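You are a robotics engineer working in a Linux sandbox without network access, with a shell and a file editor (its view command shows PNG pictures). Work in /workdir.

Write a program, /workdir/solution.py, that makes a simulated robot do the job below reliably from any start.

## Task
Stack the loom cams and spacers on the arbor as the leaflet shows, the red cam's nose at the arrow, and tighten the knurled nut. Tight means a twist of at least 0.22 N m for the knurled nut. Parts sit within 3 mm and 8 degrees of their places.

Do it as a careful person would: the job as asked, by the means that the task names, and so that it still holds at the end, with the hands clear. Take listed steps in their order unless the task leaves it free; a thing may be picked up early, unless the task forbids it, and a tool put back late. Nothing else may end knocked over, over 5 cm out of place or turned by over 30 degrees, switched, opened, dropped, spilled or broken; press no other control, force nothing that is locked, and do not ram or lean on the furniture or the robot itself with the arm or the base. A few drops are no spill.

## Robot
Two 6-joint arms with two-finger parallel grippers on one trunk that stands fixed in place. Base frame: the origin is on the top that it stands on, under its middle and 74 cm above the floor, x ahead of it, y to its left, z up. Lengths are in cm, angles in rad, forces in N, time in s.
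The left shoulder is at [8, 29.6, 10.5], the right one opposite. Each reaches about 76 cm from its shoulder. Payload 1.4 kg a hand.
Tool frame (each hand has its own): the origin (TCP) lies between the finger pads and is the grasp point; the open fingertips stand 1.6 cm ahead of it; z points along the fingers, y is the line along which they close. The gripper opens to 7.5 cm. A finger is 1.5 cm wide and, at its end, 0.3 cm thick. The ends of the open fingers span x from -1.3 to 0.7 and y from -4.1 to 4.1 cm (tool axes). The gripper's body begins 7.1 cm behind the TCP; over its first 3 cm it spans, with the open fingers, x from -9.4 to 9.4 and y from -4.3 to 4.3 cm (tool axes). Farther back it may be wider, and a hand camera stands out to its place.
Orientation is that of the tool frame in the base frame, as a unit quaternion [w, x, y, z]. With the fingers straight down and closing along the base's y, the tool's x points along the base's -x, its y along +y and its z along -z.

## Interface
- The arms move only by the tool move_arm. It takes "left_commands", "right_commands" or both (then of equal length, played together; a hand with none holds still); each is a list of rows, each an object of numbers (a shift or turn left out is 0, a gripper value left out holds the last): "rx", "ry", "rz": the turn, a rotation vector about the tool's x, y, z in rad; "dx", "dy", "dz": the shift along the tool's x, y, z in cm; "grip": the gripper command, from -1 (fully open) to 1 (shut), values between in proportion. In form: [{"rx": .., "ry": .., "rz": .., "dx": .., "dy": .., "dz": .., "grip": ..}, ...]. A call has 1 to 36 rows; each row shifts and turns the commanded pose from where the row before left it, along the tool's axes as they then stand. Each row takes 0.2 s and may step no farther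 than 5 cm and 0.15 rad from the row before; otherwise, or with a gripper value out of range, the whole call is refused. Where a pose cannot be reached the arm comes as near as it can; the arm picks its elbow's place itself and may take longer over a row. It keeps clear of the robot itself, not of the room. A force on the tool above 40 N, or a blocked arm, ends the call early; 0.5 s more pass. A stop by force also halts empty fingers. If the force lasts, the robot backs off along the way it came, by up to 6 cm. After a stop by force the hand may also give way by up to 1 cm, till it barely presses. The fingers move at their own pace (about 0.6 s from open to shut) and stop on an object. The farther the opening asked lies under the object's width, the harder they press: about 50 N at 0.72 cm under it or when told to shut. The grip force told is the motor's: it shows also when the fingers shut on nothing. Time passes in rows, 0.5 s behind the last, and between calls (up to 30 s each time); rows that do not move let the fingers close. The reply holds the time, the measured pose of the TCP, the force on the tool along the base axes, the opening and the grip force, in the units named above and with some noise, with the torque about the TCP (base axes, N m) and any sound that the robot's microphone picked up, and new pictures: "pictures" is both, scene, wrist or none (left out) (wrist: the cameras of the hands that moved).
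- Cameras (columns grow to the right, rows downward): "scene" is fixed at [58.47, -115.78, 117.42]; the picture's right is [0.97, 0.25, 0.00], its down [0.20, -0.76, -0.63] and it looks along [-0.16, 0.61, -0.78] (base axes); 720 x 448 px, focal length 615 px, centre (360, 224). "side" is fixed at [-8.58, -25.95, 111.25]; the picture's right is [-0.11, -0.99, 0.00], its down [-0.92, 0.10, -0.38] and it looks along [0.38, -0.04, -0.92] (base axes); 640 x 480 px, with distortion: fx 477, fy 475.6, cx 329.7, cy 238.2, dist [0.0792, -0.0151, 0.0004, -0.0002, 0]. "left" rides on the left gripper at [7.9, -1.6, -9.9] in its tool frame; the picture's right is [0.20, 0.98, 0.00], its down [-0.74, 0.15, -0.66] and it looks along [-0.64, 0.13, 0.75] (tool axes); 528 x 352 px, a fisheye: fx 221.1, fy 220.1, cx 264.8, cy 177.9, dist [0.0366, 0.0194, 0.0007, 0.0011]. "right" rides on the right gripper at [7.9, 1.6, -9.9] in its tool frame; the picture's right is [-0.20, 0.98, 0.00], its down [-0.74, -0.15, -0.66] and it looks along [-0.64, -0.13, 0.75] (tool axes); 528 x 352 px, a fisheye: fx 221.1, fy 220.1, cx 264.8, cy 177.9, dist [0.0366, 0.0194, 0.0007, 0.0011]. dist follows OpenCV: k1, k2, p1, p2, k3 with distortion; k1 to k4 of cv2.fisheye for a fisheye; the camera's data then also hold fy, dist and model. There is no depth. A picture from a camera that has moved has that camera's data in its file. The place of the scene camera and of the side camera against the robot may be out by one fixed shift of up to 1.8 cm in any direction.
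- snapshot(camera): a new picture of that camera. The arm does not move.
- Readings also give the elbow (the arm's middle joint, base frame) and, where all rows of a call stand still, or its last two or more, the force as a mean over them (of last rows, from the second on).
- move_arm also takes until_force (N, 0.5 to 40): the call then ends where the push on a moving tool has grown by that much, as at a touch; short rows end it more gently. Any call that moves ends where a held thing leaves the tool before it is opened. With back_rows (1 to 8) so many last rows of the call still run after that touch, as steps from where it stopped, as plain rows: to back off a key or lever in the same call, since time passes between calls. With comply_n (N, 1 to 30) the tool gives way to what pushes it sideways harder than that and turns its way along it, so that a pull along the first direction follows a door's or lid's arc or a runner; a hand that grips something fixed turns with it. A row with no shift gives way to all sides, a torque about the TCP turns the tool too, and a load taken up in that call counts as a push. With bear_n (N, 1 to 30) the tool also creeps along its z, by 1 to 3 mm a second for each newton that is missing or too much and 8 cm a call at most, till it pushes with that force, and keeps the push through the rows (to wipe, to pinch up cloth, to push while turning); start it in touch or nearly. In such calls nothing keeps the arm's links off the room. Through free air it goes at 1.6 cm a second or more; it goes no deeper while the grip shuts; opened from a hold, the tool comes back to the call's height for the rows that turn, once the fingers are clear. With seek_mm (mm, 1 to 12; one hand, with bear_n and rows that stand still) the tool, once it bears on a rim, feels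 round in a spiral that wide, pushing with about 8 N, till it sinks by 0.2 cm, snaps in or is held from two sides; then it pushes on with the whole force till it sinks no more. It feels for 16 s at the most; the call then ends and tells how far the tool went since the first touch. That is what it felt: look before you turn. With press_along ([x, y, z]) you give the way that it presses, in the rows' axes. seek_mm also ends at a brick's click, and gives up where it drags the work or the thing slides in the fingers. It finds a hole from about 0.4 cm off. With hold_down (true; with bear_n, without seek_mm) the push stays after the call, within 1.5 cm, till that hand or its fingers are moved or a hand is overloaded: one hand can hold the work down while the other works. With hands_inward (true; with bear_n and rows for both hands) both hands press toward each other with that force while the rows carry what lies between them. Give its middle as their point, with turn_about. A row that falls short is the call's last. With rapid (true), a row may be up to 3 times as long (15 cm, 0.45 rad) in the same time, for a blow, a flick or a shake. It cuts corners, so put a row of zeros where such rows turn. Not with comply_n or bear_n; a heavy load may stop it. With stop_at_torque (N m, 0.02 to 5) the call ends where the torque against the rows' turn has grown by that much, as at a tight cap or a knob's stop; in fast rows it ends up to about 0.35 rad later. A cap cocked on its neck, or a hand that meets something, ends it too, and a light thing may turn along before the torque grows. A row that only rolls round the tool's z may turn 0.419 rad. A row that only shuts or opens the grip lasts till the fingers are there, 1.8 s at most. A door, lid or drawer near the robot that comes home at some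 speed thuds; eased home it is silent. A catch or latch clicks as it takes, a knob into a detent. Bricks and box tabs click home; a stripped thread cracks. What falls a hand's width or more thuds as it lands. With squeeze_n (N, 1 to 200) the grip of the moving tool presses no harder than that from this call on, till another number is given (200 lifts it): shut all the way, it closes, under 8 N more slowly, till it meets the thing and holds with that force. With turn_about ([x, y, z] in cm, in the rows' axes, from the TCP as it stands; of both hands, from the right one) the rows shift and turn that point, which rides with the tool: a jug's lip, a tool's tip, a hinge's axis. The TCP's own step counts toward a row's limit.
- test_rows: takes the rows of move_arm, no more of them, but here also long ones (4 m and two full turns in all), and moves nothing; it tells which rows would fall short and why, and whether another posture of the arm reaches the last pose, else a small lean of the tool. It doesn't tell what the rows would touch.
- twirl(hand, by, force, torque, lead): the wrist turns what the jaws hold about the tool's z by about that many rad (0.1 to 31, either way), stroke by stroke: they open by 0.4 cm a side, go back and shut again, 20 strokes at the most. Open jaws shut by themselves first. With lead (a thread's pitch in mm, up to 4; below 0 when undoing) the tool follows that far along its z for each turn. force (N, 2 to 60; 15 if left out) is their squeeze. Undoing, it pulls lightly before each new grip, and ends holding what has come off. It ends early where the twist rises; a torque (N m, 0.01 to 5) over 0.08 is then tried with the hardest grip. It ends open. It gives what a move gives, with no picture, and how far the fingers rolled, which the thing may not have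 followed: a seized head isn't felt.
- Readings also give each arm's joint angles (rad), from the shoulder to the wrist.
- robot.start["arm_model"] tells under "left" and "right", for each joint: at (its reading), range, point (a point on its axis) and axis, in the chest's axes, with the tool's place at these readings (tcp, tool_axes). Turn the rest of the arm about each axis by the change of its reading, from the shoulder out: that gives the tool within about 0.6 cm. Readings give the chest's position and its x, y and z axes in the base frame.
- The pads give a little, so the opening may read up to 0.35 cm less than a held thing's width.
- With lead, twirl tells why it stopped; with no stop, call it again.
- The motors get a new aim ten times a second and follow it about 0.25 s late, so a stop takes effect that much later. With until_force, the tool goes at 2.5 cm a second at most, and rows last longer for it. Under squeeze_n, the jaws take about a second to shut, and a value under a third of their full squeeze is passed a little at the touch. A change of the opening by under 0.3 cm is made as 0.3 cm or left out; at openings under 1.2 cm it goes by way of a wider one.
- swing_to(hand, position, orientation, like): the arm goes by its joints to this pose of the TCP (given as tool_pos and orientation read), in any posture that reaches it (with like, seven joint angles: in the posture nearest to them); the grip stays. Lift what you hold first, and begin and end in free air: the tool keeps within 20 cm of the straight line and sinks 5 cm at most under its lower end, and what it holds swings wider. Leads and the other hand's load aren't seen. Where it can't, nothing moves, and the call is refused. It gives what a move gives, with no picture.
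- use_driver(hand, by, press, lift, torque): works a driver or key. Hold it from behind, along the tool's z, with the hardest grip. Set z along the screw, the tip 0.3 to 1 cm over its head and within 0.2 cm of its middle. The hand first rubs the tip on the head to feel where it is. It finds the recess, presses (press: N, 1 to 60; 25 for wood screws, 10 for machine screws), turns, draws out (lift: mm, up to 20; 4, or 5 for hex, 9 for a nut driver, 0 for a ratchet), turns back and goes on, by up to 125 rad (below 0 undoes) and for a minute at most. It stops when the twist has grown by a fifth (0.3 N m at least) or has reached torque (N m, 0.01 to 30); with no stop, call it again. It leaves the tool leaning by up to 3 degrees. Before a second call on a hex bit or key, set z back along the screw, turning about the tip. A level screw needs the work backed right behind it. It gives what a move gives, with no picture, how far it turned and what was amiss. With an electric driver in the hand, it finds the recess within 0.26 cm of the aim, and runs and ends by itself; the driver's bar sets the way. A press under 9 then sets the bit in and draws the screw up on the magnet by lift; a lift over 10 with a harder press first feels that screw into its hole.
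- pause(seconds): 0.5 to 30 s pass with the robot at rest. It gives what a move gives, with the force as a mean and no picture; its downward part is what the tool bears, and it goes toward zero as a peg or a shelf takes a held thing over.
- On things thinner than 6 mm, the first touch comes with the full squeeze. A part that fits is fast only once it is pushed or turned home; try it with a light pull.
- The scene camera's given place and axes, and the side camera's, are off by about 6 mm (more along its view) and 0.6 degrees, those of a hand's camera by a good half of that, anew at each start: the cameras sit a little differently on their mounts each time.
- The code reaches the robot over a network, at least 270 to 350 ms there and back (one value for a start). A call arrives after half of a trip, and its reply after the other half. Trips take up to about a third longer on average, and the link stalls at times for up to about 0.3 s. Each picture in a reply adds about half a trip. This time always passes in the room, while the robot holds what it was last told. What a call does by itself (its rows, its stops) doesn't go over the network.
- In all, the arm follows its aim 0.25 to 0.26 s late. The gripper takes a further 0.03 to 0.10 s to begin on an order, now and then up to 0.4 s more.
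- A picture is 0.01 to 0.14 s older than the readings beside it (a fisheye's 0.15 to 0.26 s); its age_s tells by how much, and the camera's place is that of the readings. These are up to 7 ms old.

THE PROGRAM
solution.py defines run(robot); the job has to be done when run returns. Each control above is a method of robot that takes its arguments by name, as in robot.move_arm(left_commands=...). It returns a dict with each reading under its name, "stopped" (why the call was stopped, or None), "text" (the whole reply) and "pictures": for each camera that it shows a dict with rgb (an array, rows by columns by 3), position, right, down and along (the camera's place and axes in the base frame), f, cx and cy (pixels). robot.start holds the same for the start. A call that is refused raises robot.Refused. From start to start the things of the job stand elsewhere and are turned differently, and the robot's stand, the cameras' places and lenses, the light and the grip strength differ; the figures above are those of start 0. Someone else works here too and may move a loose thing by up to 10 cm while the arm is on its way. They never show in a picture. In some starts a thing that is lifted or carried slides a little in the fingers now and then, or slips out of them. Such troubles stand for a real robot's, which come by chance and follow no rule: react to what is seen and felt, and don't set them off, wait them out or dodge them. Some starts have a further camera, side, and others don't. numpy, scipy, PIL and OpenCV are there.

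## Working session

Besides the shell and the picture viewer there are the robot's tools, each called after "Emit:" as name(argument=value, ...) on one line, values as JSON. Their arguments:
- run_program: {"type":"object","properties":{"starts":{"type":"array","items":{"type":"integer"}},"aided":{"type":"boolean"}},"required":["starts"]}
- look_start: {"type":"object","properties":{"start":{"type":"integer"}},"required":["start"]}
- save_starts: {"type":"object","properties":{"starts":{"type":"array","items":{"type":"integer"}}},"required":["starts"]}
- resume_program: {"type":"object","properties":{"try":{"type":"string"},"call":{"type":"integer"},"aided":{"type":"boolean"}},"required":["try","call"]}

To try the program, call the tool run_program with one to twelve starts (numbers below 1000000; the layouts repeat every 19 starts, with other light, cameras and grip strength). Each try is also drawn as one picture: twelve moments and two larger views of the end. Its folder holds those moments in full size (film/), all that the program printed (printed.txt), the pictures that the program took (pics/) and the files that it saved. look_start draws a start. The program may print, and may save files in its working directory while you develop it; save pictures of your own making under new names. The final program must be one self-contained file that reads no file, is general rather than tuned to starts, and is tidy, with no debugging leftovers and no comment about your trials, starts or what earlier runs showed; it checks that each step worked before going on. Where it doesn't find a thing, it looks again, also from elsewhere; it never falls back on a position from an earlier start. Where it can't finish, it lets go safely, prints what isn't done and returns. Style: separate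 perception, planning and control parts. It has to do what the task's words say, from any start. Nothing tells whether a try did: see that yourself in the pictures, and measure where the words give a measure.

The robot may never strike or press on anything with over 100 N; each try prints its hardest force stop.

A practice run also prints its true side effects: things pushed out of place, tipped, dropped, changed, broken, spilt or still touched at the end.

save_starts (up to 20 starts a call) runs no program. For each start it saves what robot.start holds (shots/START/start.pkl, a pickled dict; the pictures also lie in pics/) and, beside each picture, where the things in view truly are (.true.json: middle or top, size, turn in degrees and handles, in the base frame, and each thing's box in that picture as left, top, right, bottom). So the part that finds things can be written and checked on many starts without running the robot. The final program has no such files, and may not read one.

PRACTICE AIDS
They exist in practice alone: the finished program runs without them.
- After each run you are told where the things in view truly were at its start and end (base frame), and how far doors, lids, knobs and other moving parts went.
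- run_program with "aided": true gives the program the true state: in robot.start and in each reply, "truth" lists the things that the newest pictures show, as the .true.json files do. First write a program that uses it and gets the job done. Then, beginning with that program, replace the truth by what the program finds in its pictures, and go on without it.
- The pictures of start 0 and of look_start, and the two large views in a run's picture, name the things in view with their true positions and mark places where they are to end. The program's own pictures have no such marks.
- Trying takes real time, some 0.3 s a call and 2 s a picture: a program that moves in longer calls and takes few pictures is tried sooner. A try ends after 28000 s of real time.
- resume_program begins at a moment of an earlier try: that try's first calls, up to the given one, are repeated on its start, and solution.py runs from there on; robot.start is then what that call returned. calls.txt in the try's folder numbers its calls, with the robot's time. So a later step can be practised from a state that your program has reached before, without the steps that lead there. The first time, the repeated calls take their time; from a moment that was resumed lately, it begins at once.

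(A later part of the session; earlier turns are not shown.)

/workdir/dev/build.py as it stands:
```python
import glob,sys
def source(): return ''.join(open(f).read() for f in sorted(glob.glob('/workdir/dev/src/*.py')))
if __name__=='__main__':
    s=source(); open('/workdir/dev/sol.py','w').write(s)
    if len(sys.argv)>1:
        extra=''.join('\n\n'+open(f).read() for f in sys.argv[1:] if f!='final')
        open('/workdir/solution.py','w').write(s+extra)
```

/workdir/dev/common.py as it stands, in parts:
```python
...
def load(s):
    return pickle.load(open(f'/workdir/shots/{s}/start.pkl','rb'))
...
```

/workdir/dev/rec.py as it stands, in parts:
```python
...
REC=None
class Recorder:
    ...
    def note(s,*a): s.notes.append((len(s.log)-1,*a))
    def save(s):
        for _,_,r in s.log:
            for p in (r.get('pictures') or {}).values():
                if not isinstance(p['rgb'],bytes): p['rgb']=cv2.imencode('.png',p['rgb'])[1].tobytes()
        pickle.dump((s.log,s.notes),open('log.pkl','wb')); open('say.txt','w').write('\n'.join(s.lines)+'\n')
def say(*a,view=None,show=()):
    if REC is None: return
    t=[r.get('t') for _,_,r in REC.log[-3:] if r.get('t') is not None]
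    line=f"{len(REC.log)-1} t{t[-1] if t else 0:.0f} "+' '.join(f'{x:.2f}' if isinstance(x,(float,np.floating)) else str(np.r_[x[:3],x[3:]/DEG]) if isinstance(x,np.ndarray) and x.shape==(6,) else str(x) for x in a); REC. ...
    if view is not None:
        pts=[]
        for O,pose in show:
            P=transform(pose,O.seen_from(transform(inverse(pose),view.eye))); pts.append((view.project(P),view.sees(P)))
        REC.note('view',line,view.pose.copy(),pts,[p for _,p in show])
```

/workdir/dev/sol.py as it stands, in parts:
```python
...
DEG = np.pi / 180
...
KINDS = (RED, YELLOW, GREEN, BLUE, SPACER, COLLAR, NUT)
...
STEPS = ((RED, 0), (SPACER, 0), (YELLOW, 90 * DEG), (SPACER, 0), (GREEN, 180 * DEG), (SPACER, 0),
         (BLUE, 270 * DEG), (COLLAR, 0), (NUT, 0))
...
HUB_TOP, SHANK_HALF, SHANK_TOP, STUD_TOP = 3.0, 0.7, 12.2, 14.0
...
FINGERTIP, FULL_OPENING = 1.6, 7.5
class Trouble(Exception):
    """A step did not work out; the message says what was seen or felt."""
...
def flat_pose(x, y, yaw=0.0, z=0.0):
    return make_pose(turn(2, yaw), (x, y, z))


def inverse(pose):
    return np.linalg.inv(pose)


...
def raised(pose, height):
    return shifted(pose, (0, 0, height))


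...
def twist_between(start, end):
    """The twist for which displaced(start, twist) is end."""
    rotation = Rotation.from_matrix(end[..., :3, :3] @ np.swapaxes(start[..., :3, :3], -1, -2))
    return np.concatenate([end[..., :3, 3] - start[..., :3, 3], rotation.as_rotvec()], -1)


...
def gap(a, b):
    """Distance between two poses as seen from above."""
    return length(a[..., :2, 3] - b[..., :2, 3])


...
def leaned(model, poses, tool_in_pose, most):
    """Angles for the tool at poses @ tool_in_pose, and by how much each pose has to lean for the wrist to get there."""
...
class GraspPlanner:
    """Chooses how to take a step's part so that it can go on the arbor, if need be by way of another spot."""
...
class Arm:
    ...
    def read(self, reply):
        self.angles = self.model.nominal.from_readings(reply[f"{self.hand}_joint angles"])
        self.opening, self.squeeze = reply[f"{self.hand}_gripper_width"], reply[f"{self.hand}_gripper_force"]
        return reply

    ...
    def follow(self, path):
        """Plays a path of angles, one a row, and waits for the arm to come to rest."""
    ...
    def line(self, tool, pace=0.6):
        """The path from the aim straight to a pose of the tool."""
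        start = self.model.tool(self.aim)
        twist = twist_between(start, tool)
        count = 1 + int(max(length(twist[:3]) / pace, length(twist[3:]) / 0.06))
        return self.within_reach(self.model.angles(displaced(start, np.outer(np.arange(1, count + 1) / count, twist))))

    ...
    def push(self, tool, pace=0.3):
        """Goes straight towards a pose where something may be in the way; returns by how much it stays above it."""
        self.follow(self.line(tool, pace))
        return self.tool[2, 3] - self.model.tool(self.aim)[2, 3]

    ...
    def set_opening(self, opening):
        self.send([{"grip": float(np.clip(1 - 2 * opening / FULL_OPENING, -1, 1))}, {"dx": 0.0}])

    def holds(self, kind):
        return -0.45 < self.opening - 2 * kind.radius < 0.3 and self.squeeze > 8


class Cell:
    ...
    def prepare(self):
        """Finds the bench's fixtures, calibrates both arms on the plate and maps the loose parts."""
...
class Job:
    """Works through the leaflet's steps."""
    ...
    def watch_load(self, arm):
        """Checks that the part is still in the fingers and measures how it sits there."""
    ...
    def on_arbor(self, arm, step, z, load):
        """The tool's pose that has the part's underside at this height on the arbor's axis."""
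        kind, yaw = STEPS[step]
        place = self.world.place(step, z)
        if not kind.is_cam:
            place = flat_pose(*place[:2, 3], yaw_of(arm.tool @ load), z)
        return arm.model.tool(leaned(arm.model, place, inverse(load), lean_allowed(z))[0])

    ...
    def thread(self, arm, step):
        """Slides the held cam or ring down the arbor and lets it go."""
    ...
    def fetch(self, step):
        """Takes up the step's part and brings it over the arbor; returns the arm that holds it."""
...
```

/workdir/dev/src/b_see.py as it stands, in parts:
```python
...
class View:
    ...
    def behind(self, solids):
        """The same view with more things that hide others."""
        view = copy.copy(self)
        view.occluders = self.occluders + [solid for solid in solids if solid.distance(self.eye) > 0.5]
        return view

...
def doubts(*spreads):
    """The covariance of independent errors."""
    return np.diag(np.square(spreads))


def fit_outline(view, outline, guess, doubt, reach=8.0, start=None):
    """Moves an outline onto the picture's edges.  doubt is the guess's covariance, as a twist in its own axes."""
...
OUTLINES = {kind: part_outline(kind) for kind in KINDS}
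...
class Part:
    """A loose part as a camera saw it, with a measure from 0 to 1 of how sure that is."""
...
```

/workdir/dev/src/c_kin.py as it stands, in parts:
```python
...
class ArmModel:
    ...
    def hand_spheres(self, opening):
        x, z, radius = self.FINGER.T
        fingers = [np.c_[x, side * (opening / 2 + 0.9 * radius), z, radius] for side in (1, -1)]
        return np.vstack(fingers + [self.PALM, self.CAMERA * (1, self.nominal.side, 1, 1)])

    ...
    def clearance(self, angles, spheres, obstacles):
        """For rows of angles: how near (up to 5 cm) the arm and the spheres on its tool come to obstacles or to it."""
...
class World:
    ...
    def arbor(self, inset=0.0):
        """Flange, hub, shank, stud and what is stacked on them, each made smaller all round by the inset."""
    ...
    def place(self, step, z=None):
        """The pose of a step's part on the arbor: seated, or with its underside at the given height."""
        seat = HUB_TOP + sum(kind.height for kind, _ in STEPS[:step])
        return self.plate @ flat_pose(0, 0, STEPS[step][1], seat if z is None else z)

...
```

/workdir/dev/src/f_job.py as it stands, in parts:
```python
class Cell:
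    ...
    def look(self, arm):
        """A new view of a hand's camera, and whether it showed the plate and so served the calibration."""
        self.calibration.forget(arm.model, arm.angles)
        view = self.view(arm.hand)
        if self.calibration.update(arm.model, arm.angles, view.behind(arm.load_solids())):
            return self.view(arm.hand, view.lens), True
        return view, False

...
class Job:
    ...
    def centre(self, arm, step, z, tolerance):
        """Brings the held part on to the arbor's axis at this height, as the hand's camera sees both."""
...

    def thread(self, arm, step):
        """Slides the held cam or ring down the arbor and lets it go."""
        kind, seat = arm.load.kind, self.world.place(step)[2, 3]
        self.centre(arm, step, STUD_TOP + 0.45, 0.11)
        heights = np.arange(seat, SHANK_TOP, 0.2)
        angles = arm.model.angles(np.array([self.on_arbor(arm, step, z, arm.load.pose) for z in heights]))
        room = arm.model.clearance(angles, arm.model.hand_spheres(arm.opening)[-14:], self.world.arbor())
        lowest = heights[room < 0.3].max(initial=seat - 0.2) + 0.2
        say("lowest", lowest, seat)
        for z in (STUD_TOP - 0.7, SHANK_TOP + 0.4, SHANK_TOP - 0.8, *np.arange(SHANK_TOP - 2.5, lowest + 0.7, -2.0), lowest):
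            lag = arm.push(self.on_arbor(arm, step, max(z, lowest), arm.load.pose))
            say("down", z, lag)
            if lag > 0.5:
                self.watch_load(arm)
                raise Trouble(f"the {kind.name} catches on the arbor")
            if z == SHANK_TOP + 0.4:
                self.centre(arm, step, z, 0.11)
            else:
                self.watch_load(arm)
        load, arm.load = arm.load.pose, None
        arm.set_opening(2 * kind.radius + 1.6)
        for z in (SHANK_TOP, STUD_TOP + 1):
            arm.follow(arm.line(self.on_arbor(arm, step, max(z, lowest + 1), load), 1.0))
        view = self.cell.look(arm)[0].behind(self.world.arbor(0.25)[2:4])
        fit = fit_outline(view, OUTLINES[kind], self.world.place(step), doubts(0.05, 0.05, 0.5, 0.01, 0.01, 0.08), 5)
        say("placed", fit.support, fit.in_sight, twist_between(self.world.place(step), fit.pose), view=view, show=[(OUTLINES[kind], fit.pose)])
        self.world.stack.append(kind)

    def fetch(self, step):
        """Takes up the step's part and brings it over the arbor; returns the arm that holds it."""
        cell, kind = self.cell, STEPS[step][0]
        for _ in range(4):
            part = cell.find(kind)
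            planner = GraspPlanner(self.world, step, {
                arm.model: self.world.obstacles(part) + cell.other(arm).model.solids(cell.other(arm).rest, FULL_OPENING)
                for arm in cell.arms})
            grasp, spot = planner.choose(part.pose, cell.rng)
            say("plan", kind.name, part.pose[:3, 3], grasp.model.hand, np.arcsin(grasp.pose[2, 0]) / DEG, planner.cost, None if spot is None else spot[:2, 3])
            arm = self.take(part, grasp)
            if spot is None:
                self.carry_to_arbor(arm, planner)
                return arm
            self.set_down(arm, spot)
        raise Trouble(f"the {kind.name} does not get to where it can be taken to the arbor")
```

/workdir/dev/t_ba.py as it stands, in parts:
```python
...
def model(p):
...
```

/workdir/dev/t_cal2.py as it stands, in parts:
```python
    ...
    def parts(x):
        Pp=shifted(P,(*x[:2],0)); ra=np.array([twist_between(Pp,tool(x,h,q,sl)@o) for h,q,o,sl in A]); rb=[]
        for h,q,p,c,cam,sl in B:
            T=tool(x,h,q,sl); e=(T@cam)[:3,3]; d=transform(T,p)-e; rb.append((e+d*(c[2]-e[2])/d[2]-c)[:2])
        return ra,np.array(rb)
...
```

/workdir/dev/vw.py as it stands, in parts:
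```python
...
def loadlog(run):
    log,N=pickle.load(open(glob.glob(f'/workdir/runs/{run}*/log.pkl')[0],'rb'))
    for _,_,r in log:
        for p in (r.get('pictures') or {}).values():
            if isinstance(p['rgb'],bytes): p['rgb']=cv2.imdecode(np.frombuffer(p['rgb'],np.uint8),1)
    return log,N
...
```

View /workdir/v/a.png

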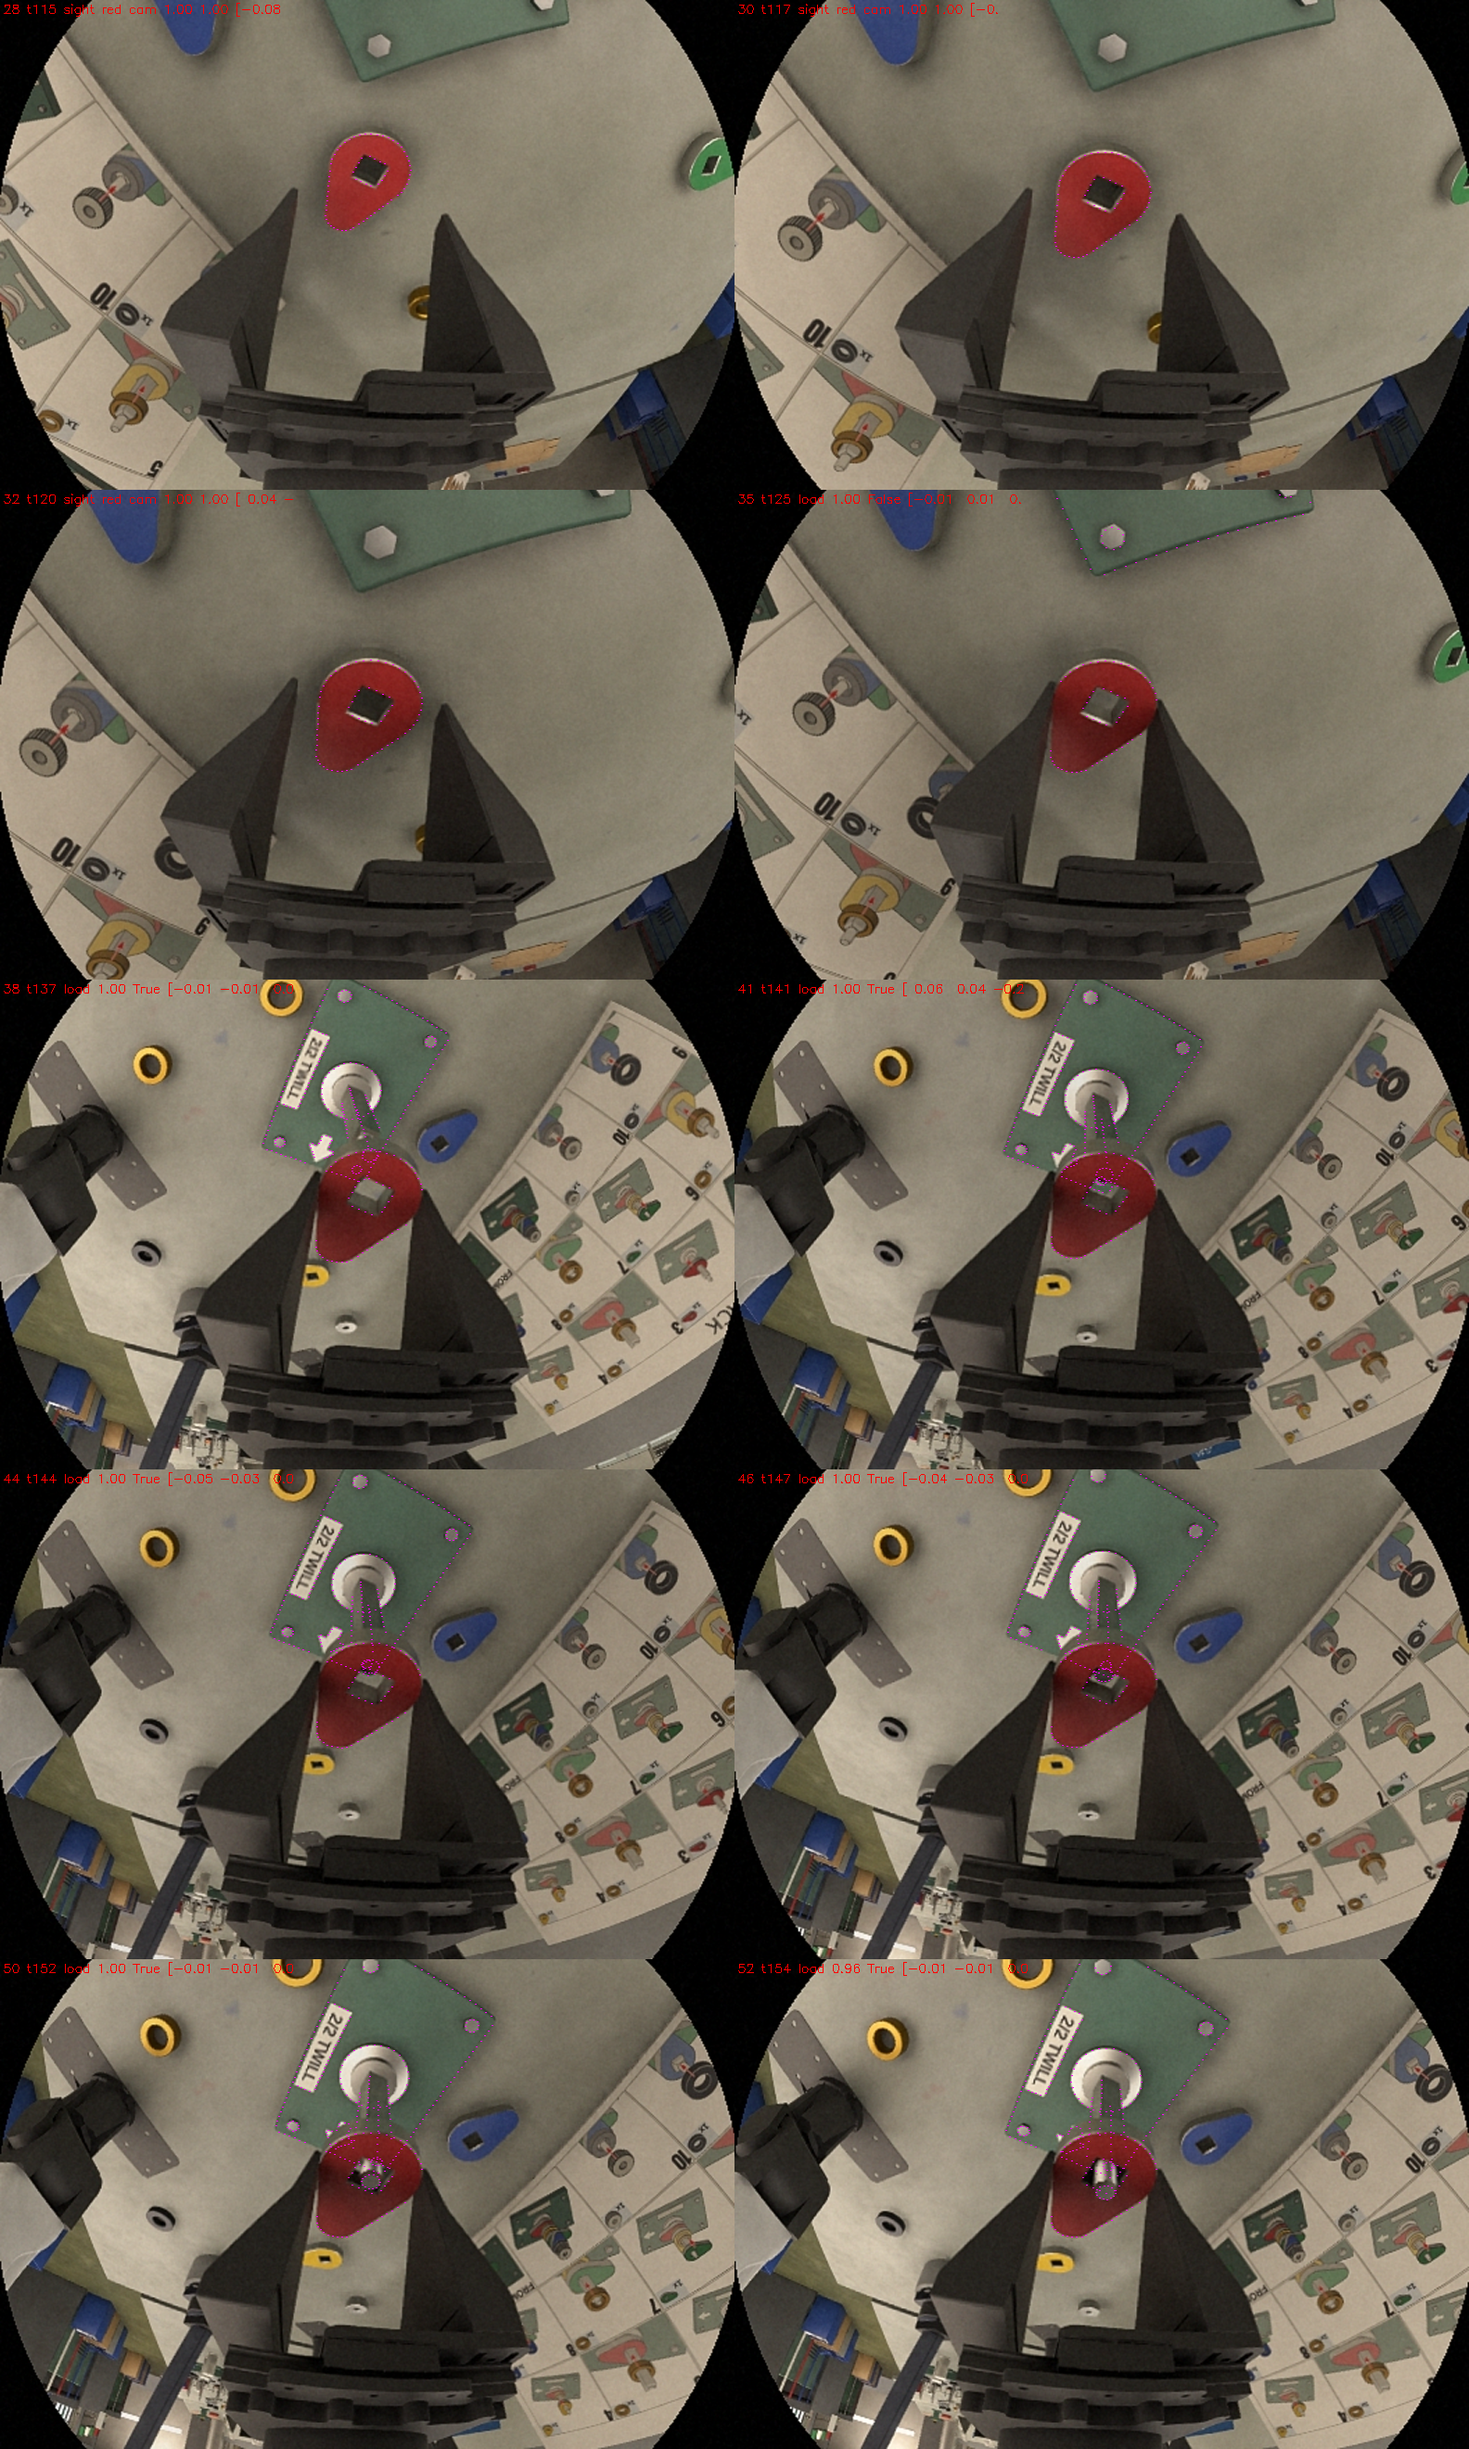

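```bash
cd /workdir && cat >> dev/rec.py <<'EOF'
JOB=None
def get_state(J):
    W=J.world; pp=lambda p:None if p is None else (KINDS.index(p.kind),p.pose.copy(),p.certainty,p.seen_closely)
    return dict(plate=W.plate,leaflet=W.leaflet,parts=[pp(p) for p in W.parts],stack=[KINDS.index(k) for k in W.stack],cov=J.cell.calibration.covariance.copy(),fixed=dict(J.cell.fixed_poses),
        arms=[dict(errors=a.model.errors.copy(),mount=a.model.mount,play=a.play,slack=a.slack,aim=a.aim,rest=a.rest,load=pp(a.load)) for a in J.cell.arms])
def restore(R,run,call):
    import glob
    log,N=pickle.load(open(glob.glob(f'/workdir/runs/{run}*/log.pkl')[0],'rb')); now=R.robot.start; st=log[0][2]
    for p in st['pictures'].values(): p['rgb']=cv2.imdecode(np.frombuffer(p['rgb'],np.uint8),1)
    R.start=st; R.log[0]=('start',{},st); J=Job(R); S=[n for n in N if n[1]=='state' and n[0]<=call][-1][2]; W=J.world; pp=lambda p:None if p is None else Part(KINDS[p[0]],*p[1:])
    W.plate,W.leaflet,W.parts,W.stack=S['plate'],S['leaflet'],[pp(p) for p in S['parts']],[KINDS[k] for k in S['stack']]; J.cell.calibration.covariance=S['cov']; J.cell.fixed_poses=S['fixed']
    last=[r for _,_,r in log[:call+1] if 'left_joint angles' in r][-1]
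    for a,s in zip(J.cell.arms,S['arms']):
        a.model.errors,a.model.mount,a.play,a.slack,a.aim,a.rest,a.load=s['errors'],s['mount'],s['play'],s['slack'],s['aim'],s['rest'],pp(s['load']); a.read(last)
    global JOB; JOB=J
    return J
EOF
python - <<'EOF'
p='/workdir/dev/rec.py'; s=open(p).read()
s=s.replace("    if view is not None:\n","    if JOB is not None and JOB.world.plate is not None: REC.note('state',get_state(JOB))\n    if view is not None:\n")
open(p,'w').write(s)
EOF
cat > dev/e3.py <<'EOF'
def run(robot):
    global JOB
    R=Recorder(robot)
    try:
        JOB=J=Job(R); J.cell.prepare(); say('parts',[(p.kind.name[:3],p.pose[:2,3].round(1).tolist(),round(float(p.certainty),2)) for p in J.world.parts],J.world.plate[:2,3])
        arm=J.fetch(0)
        try: J.thread(arm,0)
        except Trouble as e:
            say(e)
            for z in (11.1,10.8,10.5):
                lag=arm.push(J.on_arbor(arm,0,z,arm.load.pose)); say('more',z,lag,R.log[-1][2][arm.hand+'_force']); J.watch_load(arm)
                if lag<.4: break
    except Exception: print(traceback.format_exc()[-900:])
    print('\n'.join(R.lines[-12:])); R.save()
EOF
python dev/build.py dev/rec.py dev/e3.py; python - <<'EOF'
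import sys; sys.path.insert(0,'/workdir/dev')
from vw import *
log,N=loadlog('010_')
for i in (45,47,48,49,51): 
    if 'left_force' in log[i][2]: r=log[i][2]; print(i,r['left_tool_pos'],r['left_force'],r['left_ft_torque'],r['left_gripper_width'],r['left_gripper_force'])
print(log[51][2]['text']); print(log[52][2].keys())
EOF
```

```text
45 [32.48, 23.02, 15.44] [-1.1, -1.2, 0.2] [0.05, 0.01, 0.06] 4.51 59.6
47 [32.55, 22.93, 14.69] [-0.6, -0.8, -0.4] [0.05, 0.05, 0.03] 4.51 60.1
48 [32.54, 23.04, 14.56] [-0.6, -1.0, -0.4] [-0.01, 0.0, -0.03] 4.51 59.6
49 [32.5, 23.2, 14.42] [2.1, -1.3, -0.1] [0.0, 0.04, -0.01] 4.51 59.8
51 [32.5, 23.31, 13.83] [3.0, -3.2, 2.4] [-0.02, 0.03, -0.01] 4.51 59.7
t: 154.3
left_tool_pos: [32.5, 23.31, 13.83]
left_orientation: [0.004, 0.856, 0.514, -0.054]
left_force: [3.0, -3.2, 2.4]
left_ft_torque: [-0.02, 0.03, -0.01]
left_gripper_width: 4.51
left_gripper_force: 59.7
left_joint angles: [0.353, 0.033, 0.0, 1.726, 1.443, 1.482, -1.71]
left_elbow: [8.71, 29.0, 36.9]
right_tool_pos: [29.07, -21.82, 22.05]
right_orientation: [0.21, -0.164, 0.963, 0.042]
right_force: [0.1, -0.1, 0.4]
right_ft_torque: [0.02, 0.01, 0.03]
right_gripper_width: 7.49
right_gripper_force: 0.1
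right_joint angles: [0.332, -0.262, 0.0, 1.677, 1.297, 1.557, -0.003]
right_elbow: [1.39, -31.58, 36.01]
left joints allow a turn about the tool's z of: [0.175, -4.014]
chest position: [0.01, -0.01, 10.5]
chest axes: [[1.0, 0.0, 0.0], [0.0, 1.0, 0.0], [0.0, 0.0, 1.0]]
dict_keys(['stopped', 'text', 'taken', 'truth', 'pictures'])
```

Emit:
run_program(starts=[13,3,8,15], aided=true)

```text
start 13: the program ran to its end; ended at 186 s after 76 calls; force stops 0; side effects: none; picture: runs/011_start13/film.png
truly, at the start (base frame, cm): loom cam middle [47.8, 27.1, 0.6], turned -5.0 degrees; cam spacer middle [29.9, 32.4, 0.6], turned 68.0 degrees; loom cam middle [18.1, 1.5, 0.6], turned 168.0 degrees; cam spacer middle [56.1, 36.5, 0.6], turned 153.0 degrees; loom cam middle [33.2, 50.7, 0.6], turned 125.0 degrees; cam spacer middle [17.0, 32.4, 0.6], turned 152.0 degrees; loom cam middle [40.2, 15.0, 0.6], turned 24.0 degrees; thrust collar middle [-0.5, 13.8, 0.5], turned -28.0 degrees; knurled nut middle [18.8, -12.8, 0.9], turned -132.0 degrees; cam leaflet middle [54.5, 3.4, 13.3], turned -131.0 degrees
truly, at the end (base frame, cm): loom cam middle [31.6, 21.9, 3.6], turned -135.0 degrees; cam spacer middle [29.9, 32.4, 0.6], turned 68.0 degrees; loom cam middle [18.1, 1.5, 0.6], turned 168.0 degrees; cam spacer middle [56.1, 36.5, 0.6], turned 153.0 degrees; loom cam middle [33.2, 50.7, 0.6], turned 125.0 degrees; cam spacer middle [17.0, 32.4, 0.6], turned 152.0 degrees; loom cam middle [40.2, 15.0, 0.6], turned 24.0 degrees; thrust collar middle [-0.5, 13.8, 0.5], turned -28.0 degrees; knurled nut middle [18.8, -12.8, 0.9], turned -132.0 degrees; cam leaflet middle [54.5, 3.4, 13.3], turned -131.0 degrees
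61 t165 centre 12.60 [-0.15  0.07 -0.16  0.21  0.44 -0.02] lean 0.48
64 t168 load 1.00 True [ 0.   -0.    0.   -0.05 -0.01  0.01] [ 0.01  0.05 12.65  0.1   0.02 -0.07]
64 t168 centre 12.60 [-0.03  0.04 -0.05  0.05  0.09  0.07] lean 0.10
65 t170 down 11.40 -0.12
66 t170 load 0.95 True [ 0.01  0.   -0.01 -0.04 -0.14  0.01] [-0.03 -0.08 11.27 -0.32 -0.02 -0.69]
67 t173 down 9.70 0.01
68 t173 load 0.78 True [ 0.   -0.   -0.    0.06 -0.06  0.07] [-0.04 -0.08  9.68 -0.07 -0.   -0.49]
69 t176 down 7.70 -0.22
70 t176 load 0.73 True [-0.   -0.01 -0.01 -0.18 -0.02 -0.11] [-0.04 -0.04  7.46 -0.6  -0.1  -0.62]
71 t180 down 5.60 -0.04
72 t180 load 0.72 True [-0.01 -0.    0.01  0.01  0.03 -0.06] [-0.05 -0.07  5.61 -0.08  0.05 -0.54]
76 t186 placed 1.00 0.78 [ 0.04  0.02  0.01 -0.11  0.13  0.25]

start 3: the program ran to its end; ended at 169 s after 58 calls; force stops 0; side effects: none; picture: runs/011_start3/film.png
truly, at the start (base frame, cm): loom cam middle [47.5, 24.0, 0.6], turned 19.0 degrees; cam spacer middle [25.4, 42.2, 0.6], turned -144.0 degrees; loom cam middle [20.7, -9.9, 0.6], turned -125.0 degrees; cam spacer middle [47.5, 40.3, 0.6], turned 166.0 degrees; loom cam middle [44.1, 55.8, 0.6], turned -123.0 degrees; cam spacer middle [29.6, 9.1, 0.6], turned 140.0 degrees; loom cam middle [23.2, 14.4, 0.6], turned 50.0 degrees; thrust collar middle [26.0, 31.2, 0.5], turned -166.0 degrees; knurled nut middle [23.2, -22.0, 0.9], turned -33.0 degrees
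truly, at the end (base frame, cm): loom cam middle [31.5, 21.9, 3.6], turned -135.0 degrees; cam spacer middle [25.4, 42.2, 0.6], turned -144.0 degrees; loom cam middle [20.7, -9.9, 0.6], turned -125.0 degrees; cam spacer middle [47.5, 40.3, 0.6], turned 166.0 degrees; loom cam middle [44.1, 55.8, 0.6], turned -123.0 degrees; cam spacer middle [29.6, 9.1, 0.6], turned 140.0 degrees; loom cam middle [23.2, 14.4, 0.6], turned 50.0 degrees; thrust collar middle [26.0, 31.2, 0.5], turned -166.0 degrees; knurled nut middle [23.2, -22.0, 0.9], turned -33.0 degrees; cam leaflet middle [61.7, 8.6, 13.3], turned -136.0 degrees
45 t150 down 12.60 -0.07
46 t150 load 0.94 True [-0.01 -0.    0.01  0.06  0.05  0.07] [ 0.    0.04 12.55 -0.24  0.16 -0.24]
46 t150 centre 12.60 [-0.02  0.03  0.05 -0.29 -0.05  0.24] lean 0.29
47 t153 down 11.40 0.05
48 t153 load 0.87 True [ 0.    0.   -0.01  0.01 -0.01 -0.05] [-0.03 -0.01 11.45 -0.09  0.35 -0.23]
49 t156 down 9.70 -0.04
50 t156 load 0.72 True [ 0.01 -0.01 -0.02 -0.2  -0.12  0.19] [-0.01 -0.07  9.63 -0.36  0.24 -0.  ]
51 t159 down 7.70 0.02
52 t159 load 0.70 True [-0.01  0.    0.01 -0.01 -0.05  0.16] [-0.07 -0.05  7.76  0.05  0.16 -0.22]
53 t162 down 5.80 -0.06
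54 t162 load 0.68 True [ 0.   -0.01 -0.   -0.39 -0.06 -0.1 ] [-0.06 -0.06  5.74 -0.71 -0.08 -0.4 ]
58 t168 placed 1.00 0.76 [ 0.02  0.04 -0.04 -0.18  0.05  0.02]

start 8: the program ran to its end; ended at 120 s after 37 calls; force stops 0; side effects: none; picture: runs/011_start8/film.png
truly, at the start (base frame, cm): loom cam middle [34.0, 39.2, 0.6], turned -105.0 degrees; cam spacer middle [24.4, 33.6, 0.6], turned -119.0 degrees; loom cam middle [8.5, -13.4, 0.6], turned 7.0 degrees; cam spacer middle [37.7, 53.6, 0.6], turned -133.0 degrees; loom cam middle [12.9, 50.1, 0.6], turned -63.0 degrees; cam spacer middle [22.7, 7.2, 0.6], turned -135.0 degrees; loom cam middle [42.1, 9.4, 0.6], turned 129.0 degrees; thrust collar middle [37.6, -10.2, 0.5], turned 153.0 degrees; knurled nut middle [28.9, -14.9, 0.9], turned -61.0 degrees; cam leaflet middle [59.9, 24.6, 13.3], turned -93.0 degrees
truly, at the end (base frame, cm): loom cam middle [35.9, 37.7, 0.6], turned -107.0 degrees; cam spacer middle [24.4, 33.6, 0.6], turned -119.0 degrees; loom cam middle [8.5, -13.4, 0.6], turned 7.0 degrees; cam spacer middle [37.7, 53.6, 0.6], turned -133.0 degrees; loom cam middle [12.9, 50.1, 0.6], turned -63.0 degrees; cam spacer middle [22.7, 7.2, 0.6], turned -135.0 degrees; loom cam middle [42.1, 9.4, 0.6], turned 129.0 degrees; thrust collar middle [37.6, -10.2, 0.5], turned 153.0 degrees; knurled nut middle [28.9, -14.9, 0.9], turned -61.0 degrees; cam leaflet middle [59.9, 24.6, 13.3], turned -93.0 degrees
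ost recent call last):
  File "solution.py", line 1499, in run
    arm=J.fetch(0)
  File "solution.py", line 1441, in fetch
    self.carry_to_arbor(arm, planner)
    ~~~~~~~~~~~~~~~~~~~^^^^^^^^^^^^^^
  File "solution.py", line 1398, in carry_to_arbor
    self.cell.travel(arm, leaned(arm.model, self.world.place(step, STUD_TOP + 2), best, lean_allowed(STUD_TOP + 2))[0])
    ~~~~~~~~~~~~~~~~^^^^^^^^^^^^^^^^^^^^^^^^^^^^^^^^^^^^^^^^^^^^^^^^^^^^^^^^^^^^^^^^^^^^^^^^^^^^^^^^^^^^^^^^^^^^^^^^^^^
  File "solution.py", line 1179, in travel
    arm.follow(arm.swing(corners[1:]))
    ~~~~~~~~~~^^^^^^^^^^^^^^^^^^^^^^^^
  File "solution.py", line 1101, in follow
    raise Trouble(f"the {self.hand} arm stopped short: {reply['stopped'] or 'out of reach'}")
<run_path>.Trouble: the left arm stopped short: stopped in row 6 (left hand): the held thing left the tool; the commanded pose is now the measured one

23 t86 parts [('blu', [43.5, 8.8], 0.72), ('yel', [7.9, -13.7], 0.71), ('thr', [9.9, 80.7], 0.21), ('red', [34.8, 40.8], 0.66), ('spa', [24.9, 34.0], 0.9), ('spa', [23.1, 7.3], 0.88), ('spa', [38.3, 54.2], 0.78), ('knu', [29.2, -14.9], 0.75), ('thr', [38.1, -10.3], 0.57)] [27.25 19.23]
26 t100 plan red cam [34.24 40.34 -0.36] left 12.00 1.00 None
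29 t107 sight red cam 1.00 1.00 [-0.01  0.03  0.2   0.05  0.14  0.2 ] -0.15
31 t110 sight red cam 1.00 1.00 [-0.04  0.14  0.01  0.32  0.09  0.23] -0.15
31 t110 miss 1.80 [-0.12 -0.09 -0.12]
33 t112 sight red cam 1.00 1.00 [ 0.03 -0.01 -0.02  0.48  0.18  0.16] -0.17
33 t112 miss 0 [ 0.   -0.05  0.09]
34 t114 grip 4.51 55.90
36 t117 load 1.00 False [-0.01  0.    0.03 -0.15  0.94 -0.19] [-21.16   7.35   3.53  -0.4    0.68 -16.13]
37 t120 CALL move_arm stopped in row 6 (left hand): the held thing left the tool; the commanded pose is now the measured one []

start 15: the program ran to its end; ended at 183 s after 74 calls; force stops 0; side effects: none; picture: runs/011_start15/film.png
truly, at the start (base frame, cm): loom cam middle [37.2, 20.5, 0.6], turned -113.0 degrees; cam spacer middle [18.7, 11.8, 0.6], turned -71.0 degrees; loom cam middle [20.7, -14.0, 0.6], turned -15.0 degrees; cam spacer middle [42.0, 29.6, 0.6], turned -169.0 degrees; loom cam middle [25.2, 31.1, 0.6], turned -73.0 degrees; cam spacer middle [11.7, 2.6, 0.6], turned -112.0 degrees; loom cam middle [42.0, -3.5, 0.6], turned -130.0 degrees; thrust collar middle [30.8, -28.1, 0.5], turned -40.0 degrees; knurled nut middle [36.0, -16.3, 0.9], turned -144.0 degrees; cam leaflet middle [59.1, 12.5, 13.3], turned -87.0 degrees
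truly, at the end (base frame, cm): loom cam middle [26.8, 7.8, 3.6], turned -90.0 degrees; cam spacer middle [18.7, 11.8, 0.6], turned -71.0 degrees; loom cam middle [20.7, -14.0, 0.6], turned -15.0 degrees; cam spacer middle [42.0, 29.6, 0.6], turned -169.0 degrees; loom cam middle [25.2, 31.1, 0.6], turned -73.0 degrees; cam spacer middle [11.7, 2.6, 0.6], turned -112.0 degrees; loom cam middle [42.0, -3.5, 0.6], turned -130.0 degrees; thrust collar middle [30.8, -28.1, 0.5], turned -40.0 degrees; knurled nut middle [36.0, -16.3, 0.9], turned -144.0 degrees; cam leaflet middle [59.1, 12.5, 13.3], turned -87.0 degrees
60 t161 centre 12.60 [-0.03  0.   -0.02  0.21  0.07  0.04] lean 0.22
61 t164 down 11.40 0.06
62 t164 load 0.97 True [ 0.    0.    0.02  0.15 -0.06 -0.01] [-0.01 -0.01 11.46  0.2  -0.14 -0.05]
63 t166 down 9.70 0.09
64 t166 load 0.97 True [-0.    0.   -0.01  0.03  0.09 -0.01] [-0.01  0.04  9.84  0.15  0.03  0.06]
65 t169 down 7.70 0.09
66 t169 load 0.73 True [-0.    0.01 -0.02  0.21  0.44 -0.09] [-0.02  0.05  7.78  0.14  0.59  0.01]
67 t172 down 5.70 0.08
68 t172 load 0.78 True [-0.01 -0.    0.01  0.31  0.39  0.16] [-0.02 -0.02  5.78  0.47  0.68  0.24]
69 t176 down 3.00 0.02
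70 t176 load 0.73 True [-0.    0.   -0.01  0.19  0.09  0.07] [-0.02  0.02  3.01  0.26  0.76  0.13]
74 t183 placed 0.93 0.83 [ 0.01  0.01 -0.    0.02 -0.01  0.09]
```

```bash
cd /workdir && cat > solution.py <<'EOF'
def run(robot):
    for i in range(4):
        r=robot.move_arm(left_commands=[dict(dz=.1)]*3+[dict(dz=0.)]*2); print(r['left_tool_pos'],r['left_force'],r['stopped'])
    import os; print(os.path.exists('/workdir/runs/010_start13/log.pkl'))
EOF
```

```text
(no output)
```

Emit:
resume_program(try="010_start13", call=52, aided=true)

```text
start 13: the program ran to its end; ended at 162 s after 4 calls; force stops 0; side effects: wj cam red is still touched; picture: runs/012_start13/film.png
truly, at the start (base frame, cm): loom cam middle [47.8, 27.1, 0.6], turned -5.0 degrees; cam spacer middle [29.9, 32.4, 0.6], turned 68.0 degrees; loom cam middle [18.1, 1.5, 0.6], turned 168.0 degrees; cam spacer middle [56.1, 36.5, 0.6], turned 153.0 degrees; loom cam middle [33.2, 50.7, 0.6], turned 125.0 degrees; cam spacer middle [17.0, 32.4, 0.6], turned 152.0 degrees; loom cam middle [40.2, 15.0, 0.6], turned 24.0 degrees; thrust collar middle [-0.5, 13.8, 0.5], turned -28.0 degrees; knurled nut middle [18.8, -12.8, 0.9], turned -132.0 degrees; cam leaflet middle [54.5, 3.4, 13.3], turned -131.0 degrees
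truly, at the end (base frame, cm): loom cam middle [31.5, 22.0, 11.0], turned -135.0 degrees; cam spacer middle [29.9, 32.4, 0.6], turned 68.0 degrees; loom cam middle [18.1, 1.5, 0.6], turned 168.0 degrees; cam spacer middle [56.1, 36.5, 0.6], turned 153.0 degrees; loom cam middle [33.2, 50.7, 0.6], turned 125.0 degrees; cam spacer middle [17.0, 32.4, 0.6], turned 152.0 degrees; loom cam middle [40.2, 15.0, 0.6], turned 24.0 degrees; thrust collar middle [-0.5, 13.8, 0.5], turned -28.0 degrees; knurled nut middle [18.8, -12.8, 0.9], turned -132.0 degrees; cam leaflet middle [54.5, 3.4, 13.3], turned -131.0 degrees
[32.5, 23.26, 13.37] [2.0, -3.4, 0.3] None
[32.5, 23.26, 13.13] [1.6, -1.6, -0.1] None
[32.51, 23.25, 12.89] [2.1, -2.8, 0.6] None
[32.49, 23.26, 12.37] [2.5, -2.0, 0.4] None
True
```

```bash
cd /workdir && python - <<'EOF'
p='dev/src/f_job.py'; s=open(p).read()
old=s[s.index('    def thread(self, arm, step):'):s.index('    def fetch(self, step):')]
new='''    def thread(self, arm, step):
        """Slides the held cam or ring down the arbor, as far as the palm stays clear of the stud."""
        kind, seat = arm.load.kind, self.world.place(step)[2, 3]
        self.centre(arm, step, STUD_TOP + 0.45, 0.12)
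        heights = np.arange(seat, SHANK_TOP, 0.2)
        angles = arm.model.angles(np.array([self.on_arbor(arm, step, z, arm.load.pose) for z in heights]))
        room = arm.model.clearance(angles, arm.model.hand_spheres(arm.opening)[-14:], self.world.arbor())
        lowest = heights[room < 0.3].max(initial=seat - 0.2) + 0.2
        say("lowest", lowest, seat)
        self.lower(arm, step, STUD_TOP - 0.8, 0.55)
        self.centre(arm, step, SHANK_TOP + 0.4, 0.12)
        self.lower(arm, step, max(SHANK_TOP - 1.2, seat - 0.2), 0.5, 2)
        for z in np.linspace(SHANK_TOP - 1.2, lowest, 2 + int((SHANK_TOP - 1.2 - lowest) / 3))[1:] if lowest < SHANK_TOP - 1.2 else ():
            self.lower(arm, step, z, 0.6, 1)
        self.watch_load(arm)

    def lower(self, arm, step, z, most_lag, shoves=0):
        """Lowers the held part along the arbor's axis; if it lags, it gets a few light shoves."""
        for shove in range(shoves + 1):
            lag = arm.push(self.on_arbor(arm, step, z - 0.25 * shove, arm.load.pose)) - 0.25 * shove
            say("down", z, lag)
            if lag < most_lag:
                return
        raise Trouble(f"the {arm.load.kind.name} catches on the arbor")

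    def rise(self, arm, height):
        """Lifts the tool straight up to this height, leaning it as the wrist needs."""
        tool = arm.tool
        for z in np.arange(height, tool[2, 3], -3.0)[::-1]:
            grip = flat_pose(*tool[:2, 3], 0, z - FINGERTIP)
            goal = leaned(arm.model, grip, inverse(grip) @ raised(tool, z - tool[2, 3]), 25 * DEG)[0]
            arm.follow(arm.line(arm.model.tool(goal), 1.0))

    def let_go(self, arm):
        """Opens the fingers and lifts them clear of the part and of the arbor."""
        arm.set_opening(max(arm.opening, 2 * arm.load.kind.radius) + 1.6 if arm.load else arm.opening + 1.0)
        arm.load = None
        over_arbor = gap(arm.tool, self.world.plate) < 3
        self.rise(arm, STUD_TOP + FINGERTIP + 1 if over_arbor else GraspPlanner.READY + FINGERTIP)

    def find_on_arbor(self, view, step):
        """The pose in which the view shows the step's part on the arbor, or None."""
        kind, seat = STEPS[step][0], self.world.place(step)[2, 3]
        view = view.behind(self.world.arbor(0.25)[2:4])
        doubt = doubts(0.07, 0.07, 0.4, 0.02, 0.02, 0.08 if kind.is_cam else 1e-3)
        fit = fit_outline(view, OUTLINES[kind], self.world.place(step), doubt, 5)
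        say("placed", fit.support, fit.in_sight, twist_between(self.world.place(step), fit.pose), view=view, show=[(OUTLINES[kind], fit.pose)])
        return fit.pose if fit.support > 0.6 else None

    def stack(self, step):
        """Puts a step's cam or ring on the arbor."""
        arm = self.fetch(step)
        self.thread(arm, step)
        self.let_go(arm)
        self.find_on_arbor(self.cell.look(arm)[0], step)
        self.world.stack.append(STEPS[step][0])

    def recover(self):
        for arm in self.cell.arms:
            if arm.load and arm.holds(arm.load.kind):
                raise Trouble("still holding")
            if arm.load:
                self.world.parts.append(Part(arm.load.kind, flat_pose(*arm.tool[:2, 3]), 0.3))
            self.let_go(arm)

'''
s=s.replace(old,new)
open(p,'w').write(s)
EOF
cat > dev/e3.py <<'EOF'
def run(robot):
    global JOB
    R=Recorder(robot)
    try:
        JOB=J=Job(R); J.cell.prepare(); say('parts',[(p.kind.name[:3],p.pose[:2,3].round(1).tolist(),round(float(p.certainty),2)) for p in J.world.parts],J.world.plate[:2,3])
        for n in range(20):
            try:
                while len(J.world.stack)<8: J.stack(len(J.world.stack))
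                arm=J.fetch(8); J.centre(arm,8,STUD_TOP+.45,.12); say('nut ready'); break
            except Trouble as e:
                say('TROUBLE',e); print(len(J.world.stack),e); J.recover()
    except Exception: print(traceback.format_exc()[-500:])
    print(R.lines[-1]); R.save()
EOF
python dev/build.py dev/rec.py dev/e3.py
```

```text
(no output)
```

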